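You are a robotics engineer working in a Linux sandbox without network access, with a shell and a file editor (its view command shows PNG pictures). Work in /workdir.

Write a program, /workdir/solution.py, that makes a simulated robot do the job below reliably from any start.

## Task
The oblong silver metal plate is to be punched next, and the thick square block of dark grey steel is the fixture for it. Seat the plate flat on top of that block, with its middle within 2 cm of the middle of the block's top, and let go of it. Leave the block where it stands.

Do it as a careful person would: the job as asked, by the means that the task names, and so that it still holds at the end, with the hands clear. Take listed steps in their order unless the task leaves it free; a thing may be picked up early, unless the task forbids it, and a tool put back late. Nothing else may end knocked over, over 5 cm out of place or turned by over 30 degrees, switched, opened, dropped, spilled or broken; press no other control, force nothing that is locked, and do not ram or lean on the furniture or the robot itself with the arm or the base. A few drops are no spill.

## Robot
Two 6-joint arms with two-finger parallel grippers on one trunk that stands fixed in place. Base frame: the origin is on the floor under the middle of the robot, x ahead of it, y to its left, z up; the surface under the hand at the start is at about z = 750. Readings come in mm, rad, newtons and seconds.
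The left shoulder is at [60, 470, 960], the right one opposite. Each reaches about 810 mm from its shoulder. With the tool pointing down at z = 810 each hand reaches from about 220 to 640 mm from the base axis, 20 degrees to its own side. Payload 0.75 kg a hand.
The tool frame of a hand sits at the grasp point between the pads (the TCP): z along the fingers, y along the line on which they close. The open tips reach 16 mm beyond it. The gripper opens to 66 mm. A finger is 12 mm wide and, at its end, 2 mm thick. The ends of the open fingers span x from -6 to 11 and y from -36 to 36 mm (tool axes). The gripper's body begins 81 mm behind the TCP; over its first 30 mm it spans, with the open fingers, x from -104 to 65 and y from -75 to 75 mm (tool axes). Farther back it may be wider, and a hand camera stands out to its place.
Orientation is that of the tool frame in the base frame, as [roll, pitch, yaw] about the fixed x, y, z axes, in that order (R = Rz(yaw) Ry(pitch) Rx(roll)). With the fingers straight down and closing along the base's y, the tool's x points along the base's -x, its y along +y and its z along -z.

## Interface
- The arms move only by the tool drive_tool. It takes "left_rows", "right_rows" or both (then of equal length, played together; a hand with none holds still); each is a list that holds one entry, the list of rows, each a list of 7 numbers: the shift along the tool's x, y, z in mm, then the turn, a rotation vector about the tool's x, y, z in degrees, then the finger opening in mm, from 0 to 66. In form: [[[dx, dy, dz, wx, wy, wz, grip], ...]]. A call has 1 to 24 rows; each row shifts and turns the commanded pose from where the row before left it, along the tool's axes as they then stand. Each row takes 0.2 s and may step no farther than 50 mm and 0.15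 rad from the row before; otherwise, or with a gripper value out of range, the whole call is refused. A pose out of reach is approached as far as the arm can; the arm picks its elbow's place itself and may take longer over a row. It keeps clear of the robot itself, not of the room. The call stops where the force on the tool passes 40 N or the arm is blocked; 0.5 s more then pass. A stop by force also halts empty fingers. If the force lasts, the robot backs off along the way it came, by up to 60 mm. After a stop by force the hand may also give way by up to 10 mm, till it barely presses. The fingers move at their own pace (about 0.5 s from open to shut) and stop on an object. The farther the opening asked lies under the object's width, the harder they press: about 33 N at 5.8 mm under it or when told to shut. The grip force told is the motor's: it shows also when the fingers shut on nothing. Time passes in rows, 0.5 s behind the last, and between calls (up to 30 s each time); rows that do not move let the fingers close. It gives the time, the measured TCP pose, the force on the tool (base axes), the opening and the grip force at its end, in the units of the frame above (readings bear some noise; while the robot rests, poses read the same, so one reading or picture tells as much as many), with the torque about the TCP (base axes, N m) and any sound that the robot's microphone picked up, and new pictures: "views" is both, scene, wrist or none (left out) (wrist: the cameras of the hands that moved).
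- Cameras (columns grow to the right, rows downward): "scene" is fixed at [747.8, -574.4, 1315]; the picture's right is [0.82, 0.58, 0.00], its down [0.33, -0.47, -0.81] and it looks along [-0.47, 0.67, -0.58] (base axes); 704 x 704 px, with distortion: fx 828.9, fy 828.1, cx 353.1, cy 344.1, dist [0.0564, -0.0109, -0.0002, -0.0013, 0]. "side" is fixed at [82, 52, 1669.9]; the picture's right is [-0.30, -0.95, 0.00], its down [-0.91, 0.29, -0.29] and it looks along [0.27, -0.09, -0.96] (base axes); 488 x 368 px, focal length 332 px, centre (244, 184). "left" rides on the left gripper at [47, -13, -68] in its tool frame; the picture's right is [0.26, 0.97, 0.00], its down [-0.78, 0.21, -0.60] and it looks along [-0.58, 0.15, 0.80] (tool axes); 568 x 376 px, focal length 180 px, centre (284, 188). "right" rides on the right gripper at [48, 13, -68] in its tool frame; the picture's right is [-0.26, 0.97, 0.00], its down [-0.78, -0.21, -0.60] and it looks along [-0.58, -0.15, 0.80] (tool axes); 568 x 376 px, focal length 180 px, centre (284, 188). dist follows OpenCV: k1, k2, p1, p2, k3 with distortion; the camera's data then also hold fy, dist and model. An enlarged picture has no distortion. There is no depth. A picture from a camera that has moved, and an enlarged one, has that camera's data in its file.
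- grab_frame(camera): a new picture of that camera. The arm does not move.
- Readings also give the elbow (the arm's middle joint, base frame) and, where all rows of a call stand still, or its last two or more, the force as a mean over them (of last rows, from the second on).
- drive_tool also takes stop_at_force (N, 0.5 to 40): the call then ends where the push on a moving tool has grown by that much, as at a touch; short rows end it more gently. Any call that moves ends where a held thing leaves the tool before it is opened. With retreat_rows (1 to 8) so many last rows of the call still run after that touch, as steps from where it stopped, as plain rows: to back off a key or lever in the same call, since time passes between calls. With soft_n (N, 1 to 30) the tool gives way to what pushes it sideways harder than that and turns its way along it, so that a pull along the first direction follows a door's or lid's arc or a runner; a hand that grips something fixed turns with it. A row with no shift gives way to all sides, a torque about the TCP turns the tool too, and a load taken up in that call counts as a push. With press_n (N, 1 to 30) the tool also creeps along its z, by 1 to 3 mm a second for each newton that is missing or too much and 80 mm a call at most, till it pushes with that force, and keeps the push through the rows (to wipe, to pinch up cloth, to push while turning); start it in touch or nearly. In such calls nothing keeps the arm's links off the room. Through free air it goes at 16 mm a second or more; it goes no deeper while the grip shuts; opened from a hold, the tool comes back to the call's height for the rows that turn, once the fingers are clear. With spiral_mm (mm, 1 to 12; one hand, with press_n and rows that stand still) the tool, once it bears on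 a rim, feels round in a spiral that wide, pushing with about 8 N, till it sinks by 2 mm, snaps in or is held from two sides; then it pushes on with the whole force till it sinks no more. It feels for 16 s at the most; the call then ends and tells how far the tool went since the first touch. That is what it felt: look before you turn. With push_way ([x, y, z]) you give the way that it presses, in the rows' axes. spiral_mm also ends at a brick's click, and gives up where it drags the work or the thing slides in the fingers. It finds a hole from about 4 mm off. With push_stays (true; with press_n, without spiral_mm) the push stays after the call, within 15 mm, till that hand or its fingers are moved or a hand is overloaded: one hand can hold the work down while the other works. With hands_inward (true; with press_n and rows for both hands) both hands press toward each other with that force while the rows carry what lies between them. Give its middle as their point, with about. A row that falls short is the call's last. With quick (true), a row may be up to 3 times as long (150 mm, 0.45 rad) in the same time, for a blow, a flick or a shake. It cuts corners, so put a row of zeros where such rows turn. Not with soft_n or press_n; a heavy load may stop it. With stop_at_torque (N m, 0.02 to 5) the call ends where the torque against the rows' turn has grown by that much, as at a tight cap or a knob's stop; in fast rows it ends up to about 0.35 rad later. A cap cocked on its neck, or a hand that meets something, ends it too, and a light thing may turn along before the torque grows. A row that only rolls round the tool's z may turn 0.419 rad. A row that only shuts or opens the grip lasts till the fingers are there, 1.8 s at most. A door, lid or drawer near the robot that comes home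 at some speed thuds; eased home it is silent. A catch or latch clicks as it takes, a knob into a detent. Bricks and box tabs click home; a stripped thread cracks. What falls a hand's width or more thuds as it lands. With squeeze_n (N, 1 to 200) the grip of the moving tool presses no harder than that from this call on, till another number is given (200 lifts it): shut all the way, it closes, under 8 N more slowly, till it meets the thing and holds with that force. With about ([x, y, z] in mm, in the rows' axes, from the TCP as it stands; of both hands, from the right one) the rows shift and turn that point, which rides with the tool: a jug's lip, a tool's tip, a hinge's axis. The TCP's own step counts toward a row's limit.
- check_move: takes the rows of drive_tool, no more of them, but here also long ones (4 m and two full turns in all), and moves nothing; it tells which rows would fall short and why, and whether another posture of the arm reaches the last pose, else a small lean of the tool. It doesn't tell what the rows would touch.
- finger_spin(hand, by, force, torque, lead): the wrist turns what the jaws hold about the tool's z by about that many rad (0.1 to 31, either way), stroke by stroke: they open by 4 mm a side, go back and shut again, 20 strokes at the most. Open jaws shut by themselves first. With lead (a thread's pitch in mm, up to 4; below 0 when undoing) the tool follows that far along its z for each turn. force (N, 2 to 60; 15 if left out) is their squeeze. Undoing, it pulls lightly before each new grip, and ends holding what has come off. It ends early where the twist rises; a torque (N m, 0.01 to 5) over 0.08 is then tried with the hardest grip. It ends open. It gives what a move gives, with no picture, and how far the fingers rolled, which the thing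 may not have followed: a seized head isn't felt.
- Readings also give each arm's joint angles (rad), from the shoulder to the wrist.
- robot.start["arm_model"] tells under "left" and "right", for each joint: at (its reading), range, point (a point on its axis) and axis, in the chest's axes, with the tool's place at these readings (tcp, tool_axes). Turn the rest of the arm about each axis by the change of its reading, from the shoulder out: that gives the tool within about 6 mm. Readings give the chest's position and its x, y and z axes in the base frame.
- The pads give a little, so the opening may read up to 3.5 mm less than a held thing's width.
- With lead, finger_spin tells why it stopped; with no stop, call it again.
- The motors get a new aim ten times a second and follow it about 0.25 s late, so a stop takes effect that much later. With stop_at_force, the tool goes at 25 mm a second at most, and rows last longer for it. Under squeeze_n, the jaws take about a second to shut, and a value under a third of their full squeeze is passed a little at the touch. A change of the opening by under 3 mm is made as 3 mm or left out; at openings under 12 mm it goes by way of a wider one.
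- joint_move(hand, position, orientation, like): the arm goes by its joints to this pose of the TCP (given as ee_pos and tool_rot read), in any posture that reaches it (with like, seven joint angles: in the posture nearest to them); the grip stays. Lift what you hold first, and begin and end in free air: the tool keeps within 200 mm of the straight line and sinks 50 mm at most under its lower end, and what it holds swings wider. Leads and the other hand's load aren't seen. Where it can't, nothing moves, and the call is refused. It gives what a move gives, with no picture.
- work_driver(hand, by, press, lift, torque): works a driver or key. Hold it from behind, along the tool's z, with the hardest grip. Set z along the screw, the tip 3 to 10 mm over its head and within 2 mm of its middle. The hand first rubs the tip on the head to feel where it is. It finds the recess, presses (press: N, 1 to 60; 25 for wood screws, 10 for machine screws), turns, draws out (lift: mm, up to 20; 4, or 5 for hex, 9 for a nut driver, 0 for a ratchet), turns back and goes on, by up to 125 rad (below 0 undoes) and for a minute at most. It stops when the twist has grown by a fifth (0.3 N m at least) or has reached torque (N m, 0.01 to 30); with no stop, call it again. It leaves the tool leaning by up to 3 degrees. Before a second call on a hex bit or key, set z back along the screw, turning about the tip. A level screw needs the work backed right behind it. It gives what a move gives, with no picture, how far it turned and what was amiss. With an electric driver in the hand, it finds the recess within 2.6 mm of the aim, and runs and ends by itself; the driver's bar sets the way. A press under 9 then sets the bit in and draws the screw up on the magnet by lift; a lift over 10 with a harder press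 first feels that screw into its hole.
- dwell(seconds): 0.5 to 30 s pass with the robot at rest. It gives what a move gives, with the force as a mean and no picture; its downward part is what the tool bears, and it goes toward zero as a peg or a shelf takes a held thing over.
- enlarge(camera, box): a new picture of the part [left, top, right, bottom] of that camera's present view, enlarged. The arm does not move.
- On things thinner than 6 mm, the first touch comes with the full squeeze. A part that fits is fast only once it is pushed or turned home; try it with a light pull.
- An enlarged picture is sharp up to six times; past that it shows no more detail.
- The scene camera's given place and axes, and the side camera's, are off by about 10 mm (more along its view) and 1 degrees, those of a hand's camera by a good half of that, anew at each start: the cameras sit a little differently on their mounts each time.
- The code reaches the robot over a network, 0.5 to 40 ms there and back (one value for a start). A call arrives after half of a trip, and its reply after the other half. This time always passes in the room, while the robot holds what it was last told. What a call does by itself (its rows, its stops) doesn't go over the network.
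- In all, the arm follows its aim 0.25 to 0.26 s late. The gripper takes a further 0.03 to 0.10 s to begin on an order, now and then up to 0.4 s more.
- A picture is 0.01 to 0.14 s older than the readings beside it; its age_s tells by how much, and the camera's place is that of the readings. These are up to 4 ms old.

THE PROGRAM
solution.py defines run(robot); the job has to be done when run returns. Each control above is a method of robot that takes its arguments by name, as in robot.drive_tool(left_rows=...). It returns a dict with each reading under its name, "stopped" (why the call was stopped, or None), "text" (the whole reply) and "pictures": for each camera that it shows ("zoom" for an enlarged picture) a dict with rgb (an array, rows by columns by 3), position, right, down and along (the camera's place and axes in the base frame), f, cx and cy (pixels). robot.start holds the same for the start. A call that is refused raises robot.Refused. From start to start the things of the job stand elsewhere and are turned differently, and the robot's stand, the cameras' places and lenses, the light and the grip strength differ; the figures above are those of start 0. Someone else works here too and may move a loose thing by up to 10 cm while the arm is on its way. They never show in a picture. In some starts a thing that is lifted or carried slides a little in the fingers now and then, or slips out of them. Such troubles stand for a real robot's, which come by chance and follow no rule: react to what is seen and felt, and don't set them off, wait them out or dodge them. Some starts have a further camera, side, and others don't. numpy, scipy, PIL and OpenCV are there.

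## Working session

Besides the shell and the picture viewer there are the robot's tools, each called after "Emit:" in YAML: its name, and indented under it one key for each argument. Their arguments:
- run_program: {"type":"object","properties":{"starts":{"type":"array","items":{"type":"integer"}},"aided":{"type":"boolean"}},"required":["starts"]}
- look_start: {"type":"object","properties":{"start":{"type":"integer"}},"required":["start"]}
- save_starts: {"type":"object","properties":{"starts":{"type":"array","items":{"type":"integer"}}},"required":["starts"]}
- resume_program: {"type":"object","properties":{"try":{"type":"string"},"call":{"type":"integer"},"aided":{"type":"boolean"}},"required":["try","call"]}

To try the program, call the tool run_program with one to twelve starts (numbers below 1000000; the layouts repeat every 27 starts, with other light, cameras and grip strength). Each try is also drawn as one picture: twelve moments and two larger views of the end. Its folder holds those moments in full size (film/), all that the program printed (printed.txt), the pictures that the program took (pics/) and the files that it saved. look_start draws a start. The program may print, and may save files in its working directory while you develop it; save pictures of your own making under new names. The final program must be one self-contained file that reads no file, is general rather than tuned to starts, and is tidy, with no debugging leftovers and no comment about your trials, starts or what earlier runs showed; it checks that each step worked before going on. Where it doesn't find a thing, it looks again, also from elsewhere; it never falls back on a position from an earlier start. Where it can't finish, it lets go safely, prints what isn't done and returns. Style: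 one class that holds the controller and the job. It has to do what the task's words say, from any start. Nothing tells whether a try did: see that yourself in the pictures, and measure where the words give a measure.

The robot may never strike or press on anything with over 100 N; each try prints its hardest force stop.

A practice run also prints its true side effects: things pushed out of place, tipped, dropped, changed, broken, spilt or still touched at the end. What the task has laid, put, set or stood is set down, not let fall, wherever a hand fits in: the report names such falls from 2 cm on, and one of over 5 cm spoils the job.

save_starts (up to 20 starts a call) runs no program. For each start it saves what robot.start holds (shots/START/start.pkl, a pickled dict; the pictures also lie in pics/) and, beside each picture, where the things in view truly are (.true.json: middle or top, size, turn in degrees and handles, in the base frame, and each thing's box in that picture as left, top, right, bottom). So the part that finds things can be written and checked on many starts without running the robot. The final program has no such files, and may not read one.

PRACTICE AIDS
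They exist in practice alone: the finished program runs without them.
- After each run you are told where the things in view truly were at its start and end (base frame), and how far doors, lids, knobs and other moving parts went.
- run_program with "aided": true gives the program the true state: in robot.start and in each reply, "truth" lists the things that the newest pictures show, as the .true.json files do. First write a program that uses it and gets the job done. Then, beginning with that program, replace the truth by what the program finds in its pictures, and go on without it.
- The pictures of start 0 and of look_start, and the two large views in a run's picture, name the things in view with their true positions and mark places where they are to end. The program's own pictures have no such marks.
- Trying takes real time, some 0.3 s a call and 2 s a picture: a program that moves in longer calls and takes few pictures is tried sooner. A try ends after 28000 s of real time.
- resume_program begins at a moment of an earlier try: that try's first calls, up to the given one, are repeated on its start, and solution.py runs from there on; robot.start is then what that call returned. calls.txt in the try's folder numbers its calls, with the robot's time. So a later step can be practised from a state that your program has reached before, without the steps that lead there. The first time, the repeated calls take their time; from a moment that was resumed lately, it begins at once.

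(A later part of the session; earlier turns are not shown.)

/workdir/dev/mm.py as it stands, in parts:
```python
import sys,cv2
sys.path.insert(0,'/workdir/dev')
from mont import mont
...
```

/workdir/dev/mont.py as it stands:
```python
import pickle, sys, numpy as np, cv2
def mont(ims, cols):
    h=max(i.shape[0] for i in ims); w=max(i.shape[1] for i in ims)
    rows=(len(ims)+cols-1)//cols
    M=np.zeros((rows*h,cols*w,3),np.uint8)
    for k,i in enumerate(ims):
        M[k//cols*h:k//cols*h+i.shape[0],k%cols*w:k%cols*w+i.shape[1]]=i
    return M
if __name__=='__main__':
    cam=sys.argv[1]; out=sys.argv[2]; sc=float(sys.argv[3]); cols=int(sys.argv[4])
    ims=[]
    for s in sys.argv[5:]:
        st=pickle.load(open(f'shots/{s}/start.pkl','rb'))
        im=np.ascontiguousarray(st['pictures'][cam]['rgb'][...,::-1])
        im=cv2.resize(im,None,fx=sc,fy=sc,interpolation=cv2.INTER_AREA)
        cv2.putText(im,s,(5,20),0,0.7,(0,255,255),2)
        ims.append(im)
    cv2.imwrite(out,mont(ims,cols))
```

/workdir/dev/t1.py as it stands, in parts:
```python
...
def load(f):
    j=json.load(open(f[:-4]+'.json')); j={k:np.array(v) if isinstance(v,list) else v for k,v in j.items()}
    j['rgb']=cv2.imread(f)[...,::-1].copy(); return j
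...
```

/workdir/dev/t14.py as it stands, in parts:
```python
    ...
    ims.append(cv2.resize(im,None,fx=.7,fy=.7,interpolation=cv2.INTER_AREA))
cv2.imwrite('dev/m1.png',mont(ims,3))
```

```bash
cd /workdir; cat runs/011_start22/trace.txt | cut -c1-200 | grep -v "NONE at\|fingers" | sed 's/ B \[359.0, -27.0\] -94.0//' | tail -n +11 | head -70
```

```text
  see#13 right plate P [ 627.7 -142.7  749.1] [144.8   1.3   1.7] TRUE [633.0, -148.0, 753.0] 143.0 0
[13 18s] == pick right
  grip 56 56.2 0.0
  move [ 614. -165.  805.] lean 28 miss [1.3 1.3 1.8] [ 0.2 -0.1 -0.3] lag [ 1  6  3 -4 -8 -3] F [-20.0, -8.8, 5.0]
  see#16 right plate P [ 628.1 -141.   751.2] [144.9   1.3   1.6] TRUE [633.0, -148.0, 753.0] 143.0 0
  move [ 628. -146.  777.] lean 28 miss [-2.1  1.6  1.3] [-0.   0.3  0.2] lag [-1 11 -6 -4 -5  1] F [-22.6, -11.3, 4.7]
  see#18 right plate P [ 628.7 -140.5  752.2] [144.8   1.4   1.6] TRUE [633.0, -148.0, 753.0] 143.0 0
  creep 6 False left [0.7 0.5 0.2] [-0.  -0.  -0.1] lag [-1 10  1 -2 -4  2] F [-1.9, -0.7, 5.0]
  creep 5 True left [-1.3  2.1 -4.5] [-0.3  0.4  0.3] lag [ 4 11 14 -4 -7  1] F [3.9, 1.3, 9.5]
  grip 0 39.2 27.6
  see#32 right plate P [ 639.7 -137.   777.8] [144.3   2.6  -0.6] tip [-0.9  0.   0.5] TRUE [644.0, -145.0, 778.0] 142.0 3
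[32 35s] == carry right
Setback: the arm was stopped: stopped in row 1 (right hand): the held thing left the tool; the commanded pose is now the measured one.
[35 38s] == inspect block right
  move [362. -44. 894.] lean 10 miss [-0.3 -1.9 -0.8] [-0.3 -0.6 -0.3] lag [ -1 -21  -8   9  13  -7] F [12.6, 15.9, -3.8]
  see#38 right block B [359.1 -29.  767.5] [-2.5 -1.6 -1.9] TRUE [643.0, -146.0, 753.0] 143.0 0
[38 41s] == inspect plate right
  move [ 608. -191.  861.] lean 35 miss [-1.2  0.9  4.4] [ 0.3 -0.3  0. ] lag [ -3  19 -14  -3  -3   1] F [-15.4, -5.6, 3.8]
  see#42 right plate P [ 636.2 -138.5  749.6] [145.3   1.1   1.5] TRUE [643.0, -146.0, 753.0] 143.0 0
[42 46s] == pick right
  grip 56 56.2 0.1
  move [ 620. -165.  803.] lean 33 miss [0.9 1.1 6.8] [ 0.2 -0.5 -0.1] lag [ 0 20 -9 -2 -3  1] F [-18.0, -8.7, 4.1]
  see#45 right plate P [ 636.9 -137.1  750.8] [145.4   1.1   1.5] TRUE [643.0, -146.0, 753.0] 143.0 0
  move [ 636. -143.  777.] lean 34 miss [-0.1  1.4  6.4] [ 0.2 -0.3 -0.3] lag [ -1  22 -13  -2   7  -4] F [-22.0, -9.7, 5.0]
  see#47 right plate P [ 637.5 -137.2  751.8] [145.3   1.2   1.5] TRUE [643.0, -146.0, 753.0] 143.0 0
  creep 7 False left [ 0.7  0.3 -1. ] [-0.1  0.  -0.1] lag [  2  19  -7 -14  -5  11] F [-21.8, -9.9, 4.6]
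  creep 6 True left [-0.6 -0.2 -4.7] [-0.1  0.4 -0.2] lag [  0  29  -6  -3 -10   0] F [-21.7, -11.2, 12.3]
  grip 0 39.2 28.3
Setback: the arm was stopped: stopped in row 3 (right hand): the held thing left the tool; the commanded pose is now the measured one.
[63 66s] == inspect block right
  move [361. -44. 894.] lean 10 miss [ 1.3 -1.9 -1.2] [-0.8 -0.5 -0.1] lag [  1 -30   7  12  -1  -4] F [8.3, 8.9, -5.4]
  see#66 right block B [359.1 -29.3 767.4] [-2.5 -1.6 -2. ] TRUE [651.0, -143.0, 753.0] 141.0 0
[66 70s] == inspect plate right
  move [ 612. -189.  861.] lean 35 miss [-0.7  0.4  5.9] [ 0.2 -0.4  0.1] lag [ -3  21 -12   1  -5  -1] F [-16.8, -6.6, 3.5]
  see#70 right plate P [ 643.5 -135.5  749.1] [143.6   1.1   1.6] TRUE [651.0, -143.0, 753.0] 141.0 0
[70 74s] == pick right
  grip 56 56.2 0.2
  move [ 624. -165.  800.] lean 38 miss [0.  0.6 5.1] [ 0.1 -0.3  0. ] lag [ 1 18 -8  7 -8 -7] F [-15.4, -6.6, 5.5]
  see#73 right plate P [ 643.2 -132.1  751.3] [144.    1.    1.3] TRUE [651.0, -143.0, 753.0] 141.0 0
  move [ 641. -139.  777.] lean 39 miss [-0.6  1.4  4.7] [ 0.3 -0.3 -0.1] lag [ -1  19 -14  -8   7   4] F [-21.3, -9.3, 4.9]
  see#75 right plate P [ 644.1 -132.9  752. ] [143.8   1.2   1.3] TRUE [651.0, -143.0, 753.0] 141.0 0
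  creep 7 False left [-0.6  0.2 -1.5] [ 0.1  0.1 -0.1] lag [-4 15  2  6 -1 -4] F [-20.0, -7.8, 5.7]
  creep 9 True left [-0.5  1.8 -4.3] [-0.1  0.3  0.1] lag [  4  28   9  12  -3 -14] F [-14.2, -8.4, 11.2]
  grip 0 39.2 28.0
  see#94 right plate P [ 656.2 -126.8  783.9] [144.4   2.3  -1.2] tip [-3.5  0.  -3. ] TRUE [663.0, -138.0, 785.0] 142.0 3
[94 96s] == carry right
  move [360. -43. 810.] lean 33 miss [ 0.5 -2.1 -0.8] [-0.3 -0.8  0.1] lag [  0 -24  -3  15   8  -5] F [11.3, 10.5, -8.8]
  see#96 right block B [347.8 -21.5 767.4] [89.   0.5 -0.8] rel [-16.4 -10.6  28.9] [-1.8  7.7 -1.6] tip [-3.6  0.  -3. ] TRUE [368.0, -45.0, 797.0] 174.0 7
[96 99s] == lower right
  move [350. -33. 797.] lean 34 miss [ 0.5 -2.1  3.8] [-0.3 -0.7 -0.1] lag [  1  22 -14  27  10 -22] F [-7.4, -8.7, 6.6]
  see#98 right block B [348.  -20.6 767.7] [89.3  0.8 -0.3] rel [-6.5  0.5 21. ] [-0.6  5.9 -1.2] tip [-3.5  0.  -3. ] TRUE [358.0, -34.0, 789.0] 176.0 6
  creep 6 False left [-0.8  0.2 -0.8] [-0.2  0.4  0.2] lag [ -3  19  -6  17  12 -12] F [-4.1, -6.3, 4.3]
  see#105 right block B [348.  -20.7 768.2] [89.1 -0.2 -0.5] rel [ 0.3  0.7 11.8] [ 0.1  6.7 -0.1] tip [-3.5  0.  -3. ] TRUE [358.0, -27.0, 780.0] 176.0 6
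  creep 1 False left [-0.6 -0.3 -0.7] [ 0.8 -0.2 -0.2] lag [ -3  18  -3  22   7 -17] F [-7.7, -6.4, 5.9]
  see#107 right block B [348.  -20.8 768.1] [89.3  0.1 -0.3] rel [-0.3  0.9 11.3] [-0.1  6.4 -0. ] tip [-3.5  0.  -3. ] TRUE [358.0, -28.0, 779.0] 176.0 6
  creep 8 False left [-0.1 -0.1 -3. ] [ 0.1 -0.5 -0.1] lag [  4  23   4  21   6 -14] F [-3.9, -6.9, 6.6]
  creep 8 True left [-0.5  0.7 -3.2] [-0.1 -0.4 -0.3] lag [  3  34   9  15  16 -14] F [-1.5, -2.0, 10.0]
  see#124 right block B [348.8 -17.  767.9] [88.9  0.8 -0.2] rel [-0.6  0.7  4.1] [0.1 5.7 0.3] tip [-3.8  0.  -2.9] TRUE [359.0, -24.0, 772.0] 176.0 6 B [360.0, -24.0] -94.0
  grip 52 51.8 0.0
[126 121s] == work_home right
  move [352. -18. 828.] lean 9 miss [ 2.2 -0.7  4.5] [-0.1 -1.  -0.2] lag [  0  18  -8  16   5 -10] F [-10.4, -15.2, 1.4]
  see#129 right block B [359.5 -22.7 768.3] [87.7  2.1 -2.3] rel [-0.8  0.4  2.9] [0.  3.2 0.9] TRUE [360.0, -24.0, 771.0] 176.0 4 B [361.0, -23.0] -94.0
  grip 0 0.0 21.6
  move [359. -27. 796.] lean 8 miss [3.7 0.1 6.4] [ 0.1 -0.8 -0.1] lag [  0  17  12   9 -12  -3] F [1.8, 1.8, 4.7]
  creep 10 True left [-1.9  0.4 -9.5] [-0.5  0.3 -0.2] lag [ 0 32  5 15 -7 -8] F [-8.8, -12.2, 10.5]
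  press 4 [-5.4, -6.1, 14.7]
  creep 8 False left [-0.2  1.4  1.7] [-0.5  0.5  0.1] lag [  5  41   1  26  -5 -16] F [-8.1, -14.0, 18.3]
  move [360. -22. 828.] lean 8 miss [ 0.9 -0.3 -0.4] [-0.5 -0.6  0. ] lag [ -1 -30  -1  21  -1 -14] F [1.9, 0.7, -8.1]
  see#154 right block B [361.5 -19.2 768. ] [87.7  2.  -2.3] rel [ 0.2 -1.   1.6] [0.1 0.1 1. ] TRUE [364.0, -20.0, 770.0] 176.0 0 B [363.0, -20.0] -94.0
[154 146s] == withdraw right
```

```bash
cd /workdir; cat > dev/showlog.py <<'E'
import sys,pickle,cv2,numpy as np,glob
sys.path.insert(0,'/workdir/dev')
from mont import mont
ims=[]
for a in sys.argv[1:]:
    run,tags=a.split(':'); log=pickle.load(open(glob.glob(f'runs/{run}/log.pkl')[0],'rb'))
    for l in log:
        if l['tag'] in tags.split(','):
            im=np.ascontiguousarray(l['pic']['rgb'][...,::-1])
            if im.shape[0]>400: im=cv2.resize(im,(376,376),interpolation=cv2.INTER_AREA)
            im=cv2.resize(im,None,fx=.8,fy=.8,interpolation=cv2.INTER_AREA)
            cv2.putText(im,run[4:]+' '+l['tag'],(5,16),0,0.6,(0,255,255),2); ims.append(im)
cv2.imwrite('dev/m1.png',mont(ims,3))
E
grep -n "NONE\|== inspect plate\|Setback" runs/011_start13/trace.txt | tail -18 | cut -c1-150; python3 dev/showlog.py 011_start8:60,63,66,81 011_start17:31,33,82,84 011_start13:117
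```

```text
84:[139 147s] == inspect plate left
86:  see#142 left plate NONE at [437.2 -70.3 755. ] TRUE [298.0, 19.0, 752.0] -176.0 0 B [344.0, 147.0] -46.0
87:  see#143 left plate NONE at [463.2 -39.4 755. ] TRUE [298.0, 19.0, 752.0] -176.0 0 B [344.0, 147.0] -46.0
101:Setback: the arm was stopped: stopped in row 8 (left hand): the held thing left the tool; the commanded pose is now the measured one.
102:[164 172s] == inspect plate left
104:  see#167 left plate NONE at [457.9 194.  755. ] TRUE [326.0, 68.0, 752.0] -163.0 0 B [344.0, 147.0] -46.0
105:  see#168 left plate NONE at [497.5 241.7 755. ] TRUE [326.0, 68.0, 752.0] -163.0 0 B [344.0, 147.0] -46.0
116:  see#177 left plate NONE at [322.  75. 750.] TRUE [251.0, 117.0, 752.0] -158.0 0 B [344.0, 147.0] -46.0
117:Setback: the plate is not seen where it was.
118:[179 185s] == inspect plate left
120:  see#182 left plate NONE at [465.4 191.4 755. ] TRUE [251.0, 117.0, 752.0] -158.0 0 B [344.0, 147.0] -46.0
121:  see#183 left plate NONE at [360.5 150.4 755. ] TRUE [251.0, 117.0, 752.0] -158.0 0 B [344.0, 147.0] -46.0
122:  see#184 left plate NONE at [473.5  61.3 755. ] TRUE [251.0, 117.0, 752.0] -158.0 0 B [344.0, 147.0] -46.0
123:  see#185 left plate NONE at [502.  208.5 755. ] TRUE [251.0, 117.0, 752.0] -158.0 0 B [344.0, 147.0] -46.0
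124:  see#186 left plate NONE at [437.9 146.4 755. ] TRUE [251.0, 117.0, 752.0] -158.0 0 B [344.0, 147.0] -46.0
125:  see#187 left plate NONE at [459.3 -34.4 755. ] TRUE [251.0, 117.0, 752.0] -158.0 0 B [344.0, 147.0] -46.0
126:  see#188 left plate NONE at [322.  75. 755.] TRUE [251.0, 117.0, 752.0] -158.0 0 B [344.0, 147.0] -46.0
127:Setback: the plate is not seen where it was.
```

View /workdir/dev/m1.png

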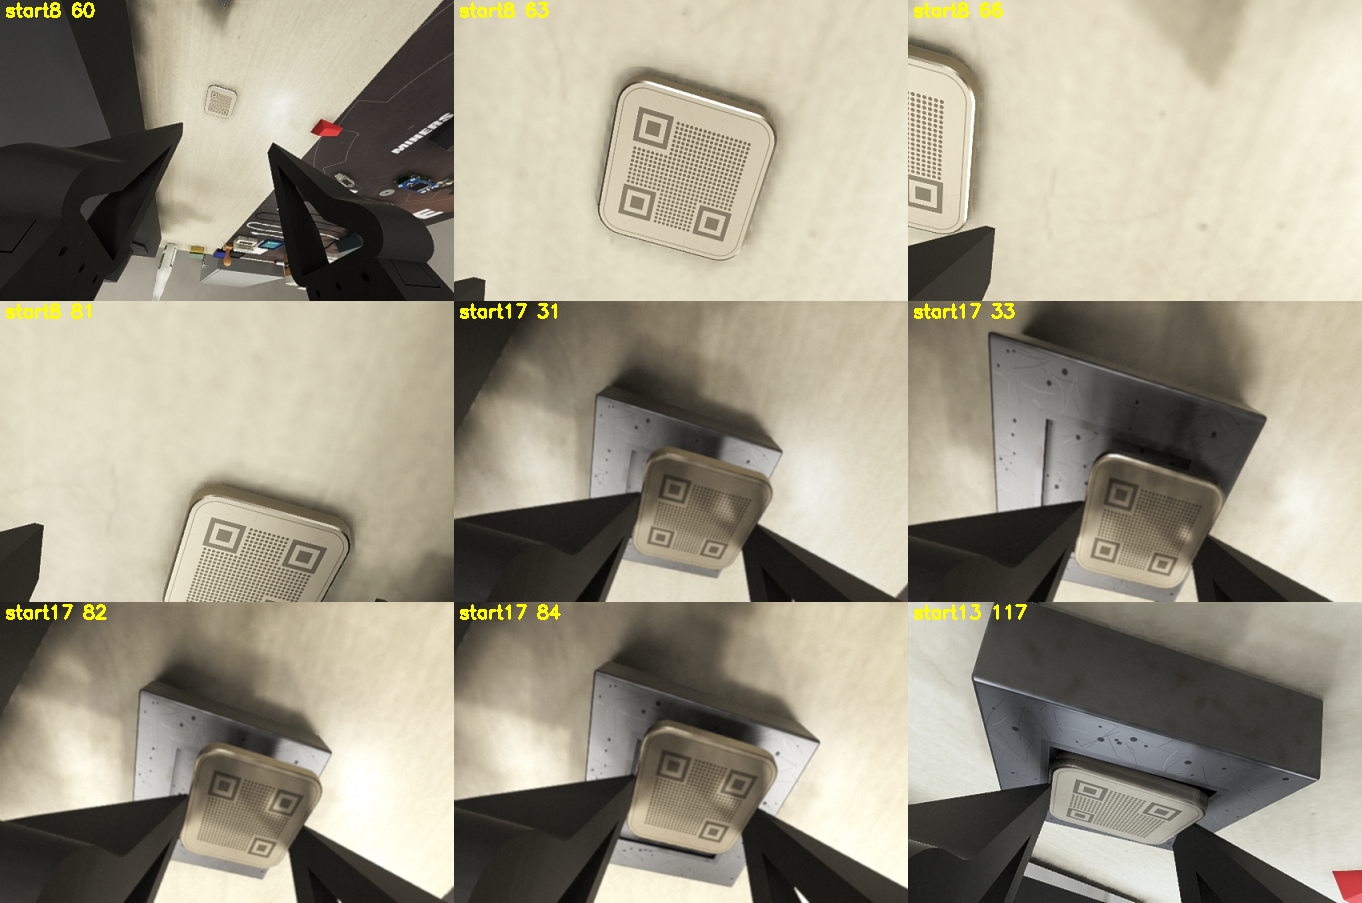

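```bash
cd /workdir; ls; wc -l dev/sol.py dev/cls.py dev/dbg.py; cat dev/sol.py
```

```text
dev
pics
runs
shots
solution.py
start0
  352 dev/sol.py
  430 dev/cls.py
   70 dev/dbg.py
  852 total
"""Seat the oblong metal plate in the pocket of the steel punching block.

Lengths are in mm. A pose is a 4 x 4 matrix in the base frame; that of the plate or the block sits at the middle
of its top. An edge model is an array whose rows hold a point, the edge's direction, its normal, and the sign of
the step in brightness along that normal (0: either).
"""
from itertools import islice
from types import SimpleNamespace

import cv2
import numpy as np
from scipy.ndimage import gaussian_filter1d
from scipy.spatial.transform import Rotation

UP = np.array([0.0, 0.0, 1.0])
TABLE = 750.0
PLATE, PLATE_THICK = np.array([40.0, 41.5]), 4.5
FINDERS = np.array([[-10.3, 10.3, 0], [10.3, 10.3, 0], [10.3, -10.3, 0]])  # the three squares engraved on the plate
RINGS = ((4.35, 1), (3.07, -1), (1.72, 1))
BLOCK, BLOCK_HIGH, POCKET, POCKET_DEEP, POCKET_BORDER = 72.0, 20.0, 42.0, 2.5, 46.4

HANDS = ("left", "right")
JOINTS = [0, 1, 3, 4, 5, 6]  # waist, shoulder, elbow, forearm roll, wrist pitch, wrist roll
SHOULDER, ELBOW, FOREARM, WRIST_PITCH = 1, 2, 3, 4
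FRICTION = np.array([[-2, -28, -4, -4, -7, -4], [2, 7, 7, 4, 2, 4]]) * 1e-3  # a joint's lag going down and up its range
STIFFNESS = np.array([43, 265, 227, 10, 37, 10]) * 1e3  # N mm / rad
FINGERTIP = np.array([5.0, 0.0, 16.0])  # the corner that a leaning hand touches with, tool frame
GRIPPER_BODY = np.array([[x, y, z] for x in (-104, -20, 65) for y in range(-75, 76, 25) for z in (-81, -111)])
PLINTH_FRONT, PLINTH_TOP = 181.0, 825.0  # the robot's own base plate
LEANS = np.radians([10, 15, 20, 25, 30, 35, 40, 45])
FINE_STRAIN = 1.4  # beyond this an arm is too stretched for seating the plate
DIP = np.radians(6)  # how far the plate's far edge hangs as it is lowered
FINGERS_DOWN = np.diag([-1.0, 1.0, -1.0, 1.0])
OPEN = 66.0


def frame(R, p=(0, 0, 0)):
    T = np.eye(4)
    T[:3, :3], T[:3, 3] = R, p
    return T


def turn(w):
    return Rotation.from_rotvec(w).as_matrix()


def level(x, y, z, yaw=0.0):
    return frame(turn(UP * yaw), (x, y, z))


def quarter(k):
    return level(0, 0, 0, k * np.pi / 2)


def pitched(angle):
    """The turn that dips the x axis by this angle."""
    return frame(turn([0, angle, 0]))


def apply(T, X):
    return np.asarray(X, float) @ T[:3, :3].T + T[:3, 3]


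def relative(A, B):
    """Pose B as seen from A."""
    return np.linalg.inv(A) @ B


def difference(A, B):
    """The shift and the turn, in base axes, that take pose B to pose A."""
    return np.r_[A[:3, 3] - B[:3, 3], Rotation.from_matrix(A[:3, :3] @ B[:3, :3].T).as_rotvec()]


def apart(A, B):
    return np.linalg.norm(A[:2, 3] - B[:2, 3])


def yaw_of(T):
    return np.arctan2(T[1, 0], T[0, 0])


def tilt_of(T):
    return np.degrees(np.arccos(np.clip(T[2, 2], -1, 1)))


def squared(T, like):
    """T, turned by quarters to face most nearly as the other pose does."""
    return T @ quarter(round(yaw_of(relative(T, like)) / (np.pi / 2)))


def damped_step(J, wanted, weights, costs):
    """The change of the joints that gives most of the wanted motion for the least of their own."""
    J = J * weights[:, None]
    return np.linalg.solve(J.T @ J + np.diag(costs ** 2.0), J.T @ (weights * wanted))


def spread(half, step):
    return np.arange(-round(half / step), round(half / step) + 1) * step


def project(pic, X):
    d = np.asarray(X) - pic["position"]
    depth = d @ pic["along"]
    x, y = d @ pic["right"] / np.maximum(depth, 5), d @ pic["down"] / np.maximum(depth, 5)
    if pic.get("dist") is not None:
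        k1, k2, p1, p2, k3 = pic["dist"]
        r = np.minimum(x * x + y * y, 1.0)
        x, y = x * k + 2 * p1 * x * y + p2 * (r + 2 * x * x), y * k + 2 * p2 * x * y + p1 * (r + 2 * y * y)
    uv = np.stack([pic["cx"] - 0.5 + pic["f"] * x, pic["cy"] - 0.5 + pic.get("fy", pic["f"]) * y], -1)
    return np.where(depth[..., None] < 5, -1e4, uv)


def inside(pic, uv):
    return ((uv >= 1) & (uv <= np.array(pic["rgb"].shape[1::-1]) - 2)).all(-1)


def camera_pose(pic):
    return frame(np.stack([pic["right"], pic["down"], pic["along"]], 1), pic["position"])


def resolution(pic, T):
    """Pixels per millimetre at T."""
    return pic["f"] / max((T[:3, 3] - pic["position"]) @ pic["along"], 5)


def shade(pic, uv, blur):
    """The logarithm of the brightness at these pixels."""
    grey = pic["rgb"].mean(2, dtype=np.float32)
    if blur > 0.4:
        grey = cv2.GaussianBlur(grey, (0, 0), min(blur, 12))
    return np.log(cv2.remap(grey, uv.astype(np.float32), None, cv2.INTER_LINEAR, borderMode=cv2.BORDER_REPLICATE) + 15)


def top_view(pic, T, half, step):
    """The plane z = 0 of T as the picture shows it, rows along y and columns along x, and where it is in view."""
    x, y = np.meshgrid(spread(half, step), spread(half, step))
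    uv = project(pic, apply(T, np.stack([x, y, 0 * x], -1)))
    return shade(pic, uv, 0.35 * step * resolution(pic, T)), inside(pic, uv)


def variance(view, size):
    return np.maximum(cv2.blur(view ** 2, (size, size)) - cv2.blur(view, (size, size)) ** 2, 0)


def side_steps(view, step, half, span, slack):
    """For a square round each pixel: the fall and the rise in brightness going outward over each of its sides."""
    steps, long, thick, shift = [], round(2 * span / step) | 1, 2 * round(slack / step) + 1, round(half / step)
    for axis, order, size, kernel in ((1, (1, 0), (1, long), (1, thick)), (0, (0, 1), (long, 1), (thick, 1))):
        slope = cv2.blur(cv2.Sobel(view, cv2.CV_32F, *order, scale=0.25), size)
        rising, falling = (cv2.dilate(s, np.ones(kernel, np.uint8)) for s in (slope, -slope))
        steps += [np.roll([falling, rising], -shift, axis + 1), np.roll([rising, falling], shift, axis + 1)]
    return np.maximum(steps, 0)


def rate_plate(views, step, slack):
    """How much each pixel of a top view looks like the middle of a small even square."""
    sides = side_steps(views[0], step, PLATE.mean() / 2, 13, slack)
    edge = np.maximum(sides[:, 0], 0.5 * sides[:, 1])
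    return (edge / (edge + 0.15)).prod(0) ** 0.25 * np.exp(-variance(views[0], 21) / 0.3 ** 2)


def rate_block(views, step, slack):
    """How much each pixel looks like the middle of an even, darker box with a pocket, in views at its top and its foot."""
    sides = np.maximum(side_steps(views[0], step, BLOCK / 2, 30, slack), 0.7 * side_steps(views[1], step, BLOCK / 2, 30, slack))
    edge, pocket = np.maximum(0.5 * sides[:, 0], sides[:, 1]), side_steps(views[0], step, POCKET / 2, 18, slack).max(1)
    shape = (edge / (edge + 0.2)).prod(0) ** 0.25 * (0.5 + (pocket / (pocket + 0.02)).mean(0))
    return shape * (0.2 + np.exp(-variance(views[0], 41) / 0.3 ** 2))


def find_squares(pic, centre, half, heights, rate, slack, step=1.5):
    """Level poses round centre at which the picture may show the thing, the likeliest first."""
    views, seen = zip(*(top_view(pic, level(*centre, z), half, step) for z in heights))
    n, found, best = len(views[0]), [], []
    for yaw in range(0, 90, 5):
        M = cv2.getRotationMatrix2D(((n - 1) / 2,) * 2, yaw, 1)
        rating = rate([cv2.warpAffine(view, M, (n, n), borderMode=cv2.BORDER_REPLICATE) for view in views], step, slack)
        rating *= cv2.warpAffine(seen[0].astype(np.float32), M, (n, n))
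        peaks = np.argwhere((rating == cv2.dilate(rating, np.ones((9, 9), np.uint8))) & (rating > 0.1))
        for row, column in sorted(peaks, key=lambda peak: -rating[tuple(peak)])[:40]:
            spot = (np.array([column, row]) - (n - 1) / 2) * step
            found.append((rating[row, column], level(*centre, heights[0], np.radians(yaw)) @ level(*spot, 0)))
    for _, T in sorted(found, key=lambda candidate: -candidate[0]):
        if all(apart(T, other) > 16 for other in best):
            best.append(T)
            yield T


def square_edges(half, z, count, sign, span=0.85, centre=(0, 0)):
    rows = []
    for normal in np.array([[1, 0], [0, 1], [-1, 0], [0, -1]]):
        along = np.array([-normal[1], normal[0]])
        for s in np.linspace(-span, span, count):
            rows.append([*(centre + (normal + s * along) * half), z, *along, 0, *normal, 0, sign])
    return np.array(rows, float)


def find_edges(pic, T, edges, reach):
    """For each edge point: how far along its normal the picture's edge lies, and how strong it is (nan: not in view)."""
    res = resolution(pic, T)
    step = max(reach / 16, 0.35 / res)
    s = spread(reach + 3.5 * step, step)
    point, along, normal = (edges[:, None, None, i:i + 3] for i in (0, 3, 6))
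    uv = project(pic, apply(T, point + s[:, None] * normal + np.linspace(-0.6, 0.6, 5)[:, None, None] * along))
    line = shade(pic, uv.reshape(len(edges), -1, 2), 0.5 * step * res).reshape(len(edges), 5, -1).mean(1)
    line = gaussian_filter1d(line, 1.0, axis=1)
    rise = line[:, 4:] - line[:, :-4]
    rise = np.where(edges[:, 9:] == 0, abs(rise), rise * edges[:, 9:])
    before, here, after, s = rise[:, :-2], rise[:, 1:-1], rise[:, 2:], s[3:-3]
    strength = np.where((here >= before) & (here > after), np.maximum(here, 0), 0)
    offset = s + step * np.clip(0.5 * (before - after) / np.minimum(before - 2 * here + after, -1e-9), -1, 1)
    best = np.arange(len(edges)), np.argmax(np.sqrt(strength) * np.exp(-0.7 * (s / reach) ** 2), 1)
    return offset[best], np.where(inside(pic, uv).all((1, 2)), strength[best], np.nan)


def solve_pose(pic, T, edges, offset, strength, scale, prior):
    """Move T till the edges lie at these offsets. Also gives 1 for each edge that fits, 0 or nan for the others."""
    points, res = edges[:, :3] + offset[:, None] * edges[:, 6:9], resolution(pic, T)
    target = project(pic, apply(T, points))
    along = project(pic, apply(T, points + 0.1 * edges[:, 3:6])) - target
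    normal = along[:, ::-1] * [1, -1] / (np.linalg.norm(along, axis=1, keepdims=True) + 1e-9)

    def misses(x):
        M = T @ frame(turn(x[:3] / 30), x[3:])
        miss = ((project(pic, apply(M, edges[:, :3])) - target) * normal).sum(1) / max(scale * res, 0.5)
        return M, np.r_[miss, 10 * np.cross(M[:3, 2], prior[:3, 2]), 0.05 * (M[:3, 3] - prior[:3, 3])]

    x, n = np.zeros(6), len(edges)
    M, miss = misses(x)
    J = np.stack([misses(d)[1] - miss for d in np.eye(6) * 0.01], 1) / 0.01
    for soft in (5, 2.5, 1.5, 1, 1):
        weight = np.r_[np.clip(np.nan_to_num(strength) / 0.04, 0, 1) / (1 + (miss[:n] / soft) ** 2) ** 1.5, np.ones(6)]
        x -= np.linalg.solve(J.T @ (J * weight[:, None]) + 1e-3 * np.eye(6), J.T @ (weight * miss))
        M, miss = misses(x)
    return M, np.where(np.isnan(strength), np.nan, (abs(miss[:n]) < 2) & (strength > 0.012))


def fit_edges(pic, T, edges, reaches, prior):
    for reach in reaches:
        T, fits = solve_pose(pic, T, edges, *find_edges(pic, T, edges, reach), 0.2 * reach, prior)
    return T, fits


def fit_plate(pic, T, wide, step=0.3):
    """The plate's pose within wide of T, from its three engraved squares, or None."""
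    d = np.maximum.outer(abs(spread(5, step)), abs(spread(5, step)))
    finder = cv2.GaussianBlur(-sum(sign * (d < half) for half, sign in RINGS).astype(np.float32), (0, 0), 0.8)
    view, seen = top_view(pic, T, wide + 18, step)
    match = cv2.matchTemplate(view, finder, cv2.TM_CCOEFF_NORMED) * seen[len(d) // 2:-(len(d) // 2), len(d) // 2:-(len(d) // 2)]
    match = np.pad(match, 50)
    near = cv2.dilate(match, np.ones((17, 17), np.uint8))
    corners = [np.round(apply(quarter(k), FINDERS)[:, 1::-1] / step).astype(int) for k in range(4)]
    total = np.array([np.prod([np.roll(np.maximum(near, 0), -c, (0, 1)) for c in three], 0) for three in corners])
    k, *middle = np.unravel_index(total.argmax(), total.shape)
    if total.max() < 0.25 ** 3:
        return None
    spots = []
    for row, column in middle + corners[k]:
        peak = cv2.minMaxLoc(match[row - 8:row + 9, column - 8:column + 9])[3]
        spots.append([*(np.array([column - 8, row - 8]) + peak - (len(match) - 1) / 2) * step, 0])
    across = np.subtract(spots[1], spots[0]) + turn(UP * -np.pi / 2) @ np.subtract(spots[1], spots[2])
    guess = level(*np.mean(spots[::2], 0), np.arctan2(across[1], across[0]))
    marks = np.vstack([square_edges(half, 0, 3, sign, 0.55, c[:2]) for c in FINDERS for half, sign in RINGS])
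    shifts = np.repeat(apply(np.linalg.inv(guess), spots) - FINDERS, len(marks) // 3, 0)
    prior = T @ guess
    T = solve_pose(pic, prior, marks, (shifts * marks[:, 6:9]).sum(1), np.ones(len(marks)), 0.4, prior)[0]
    T, fits = fit_edges(pic, T, marks, (0.9, 0.7, 0.5, 0.4), prior)
    return T if np.nansum(fits) > 0.88 * len(marks) and tilt_of(T) < 50 else None


def block_edges(pic, T, plate):
    """The block's outer edges and those of its pocket, as far as the camera sees them past the plate."""
    eye, half = apply(np.linalg.inv(T), pic["position"]), BLOCK / 2
    foot = square_edges(half, -BLOCK_HIGH, 10, 0, 0.93)
    outer = [square_edges(half - 0.15, -0.15, 14, 0, 0.93), foot[foot[:, 6:9] @ eye > half + 0.15 * eye[2]]]
    for corner in np.array([[1, 1, 0], [1, -1, 0], [-1, 1, 0], [-1, -1, 0]]) * half:
        if (np.sign(corner) * eye > half + 0.15 * eye[2]).any():
            across = np.cross(UP, corner - eye)
            outer.append([[*(corner - z * UP), *UP, *across / np.linalg.norm(across), 0] for z in np.linspace(3, 17, 4)])
    lip, floor = square_edges(POCKET / 2, 0, 9, 0), square_edges(POCKET / 2, -POCKET_DEEP, 9, -1)
    facing = POCKET / 2 - lip[:, 6:9] @ eye > 0.35 * eye[2]
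    lip[facing, 9] = 1
    groups = [np.vstack(outer), np.vstack([square_edges(POCKET_BORDER / 2, 0, 9, 1), lip, floor[facing]])]
    if plate is not None:
        eye = apply(np.linalg.inv(plate), pic["position"])
        for i, edges in enumerate(groups):
            rays = apply(relative(plate, T), edges[:, :3]) - eye
            cuts = [eye + rays * (z - eye[2]) / rays[:, 2:] for z in (0, -PLATE_THICK)]
            groups[i] = edges[(abs(np.array(cuts)[..., :2]) > PLATE / 2 + 1.2).any(2).all(0)]
    return groups


def search_edges(pic, T, edges, wide, step=2.0):
    """The few poses within wide of T at which most of the edges lie on steps in brightness."""
    sigma = max(0.55 * step * resolution(pic, T), 0.6)
    grey = cv2.GaussianBlur(np.log(pic["rgb"].mean(2, dtype=np.float32) + 15), (0, 0), sigma)
    slope = np.dstack([cv2.Sobel(grey, cv2.CV_32F, *order, scale=0.3 * sigma) for order in ((1, 0), (0, 1))])
    along = project(pic, apply(T, edges[:, :3] + 0.1 * edges[:, 3:6])) - project(pic, apply(T, edges[:, :3]))
    along /= np.linalg.norm(along, axis=1, keepdims=True) + 1e-9
    distance = np.linalg.norm(T[:3, 3] - pic["position"])
    ray = (T[:3, 3] - pic["position"]) / distance
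    side = np.cross(ray, pic["down"]) / np.linalg.norm(np.cross(ray, pic["down"]))
    shifts = np.stack(np.meshgrid(spread(wide, step), spread(wide, step), spread(wide + 4, step * distance / 45)), -1)
    shifts = shifts.reshape(-1, 3) @ np.array([side, np.cross(ray, side), ray])
    found, best = [], []
    for yaw in spread(0.12, step / 35):
        M = T @ level(0, 0, 0, yaw)
        g = cv2.remap(slope, project(pic, apply(M, edges[:, :3]) + shifts[:, None]).astype(np.float32), None, cv2.INTER_LINEAR)
        rise = abs(g[..., 0] * along[:, 1] - g[..., 1] * along[:, 0]) - abs((g * along).sum(2))
        score = (np.maximum(rise, 0) / (abs(rise) + 0.25)).mean(1)
        found += [(score[i], level(*shifts[i]) @ M) for i in np.argsort(-score)[:100]]
    for _, M in sorted(found, key=lambda candidate: -candidate[0]):
        spots = project(pic, apply(M, edges[::7, :3]))
        if len(best) < 4 and all(abs(spots - other).max() > 5 * sigma for _, other in best):
            best.append((M, spots))
    return [M for M, _ in best]


def fit_block(pic, T, wide, plate=None):
    """The block's pose within wide of T, or None."""
    outer, pocket = block_edges(pic, T, plate)
    best, most = None, 0
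    for guess in search_edges(pic, T, np.vstack([outer, pocket[pocket[:, 2] == 0][::2]]), wide):
        M = fit_edges(pic, guess, block_edges(pic, guess, plate)[0], (4, 2.8, 1.8, 1.2), guess)[0]
        outer, pocket = block_edges(pic, M, plate)
        M, fits = fit_edges(pic, M, np.vstack([outer, pocket]), (0.9, 0.7), guess)
        count, sound = np.nansum(fits), np.nansum(fits[:len(outer)]) > 0.55 * len(outer) and tilt_of(M) < 12
        if sound and count > max(most, 0.72 * np.isfinite(fits).sum()):
            best, most = M, count
    return best


def find_fingers(shots):
    """How far from their drawn place the open fingertips lie in these (picture, tool pose) pairs, and how clearly."""
    points, outward = [], []
    for side in (1, -1):
        near, far = np.array([5, side * OPEN / 2, 16]), np.array([-5, side * OPEN / 2, 16])
        for start, run, out in ((near, far - near, (0, -side, 0)), (far, (-6.7, 1.8 * side, -18), (0, -side, 0)),
                                (near + (0, 2 * side, 0), (3.8, 7.7 * side, -18), (1, 0, 0.3))):
            points += [start + s * np.array(run) for s in np.linspace(0.08, 0.92, 8)]
            outward += [out] * 8
    points, outward, shift = np.array(points), 0.5 * np.array(outward), np.array([4.0, 0, 0])
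    for half, step in ((15, 1.0), (1.2, 0.2)):
        tries = shift + np.stack(np.meshgrid(*[spread(half, step)] * 3), -1).reshape(-1, 3)
        score = np.zeros(len(tries))
        for pic, tool in shots:
            finger, behind = (shade(pic, project(pic, apply(tool, tries[:, None] + X)), 0.3 * resolution(pic, tool))
                              for X in (points - outward, points + outward))
            step = behind - finger
            score += (np.where(step > 0, step, -0.5 * step) / (abs(step) + 0.3)).mean(1) / len(shots)
        shift = tries[score.argmax()]
    return shift, score.max()
```

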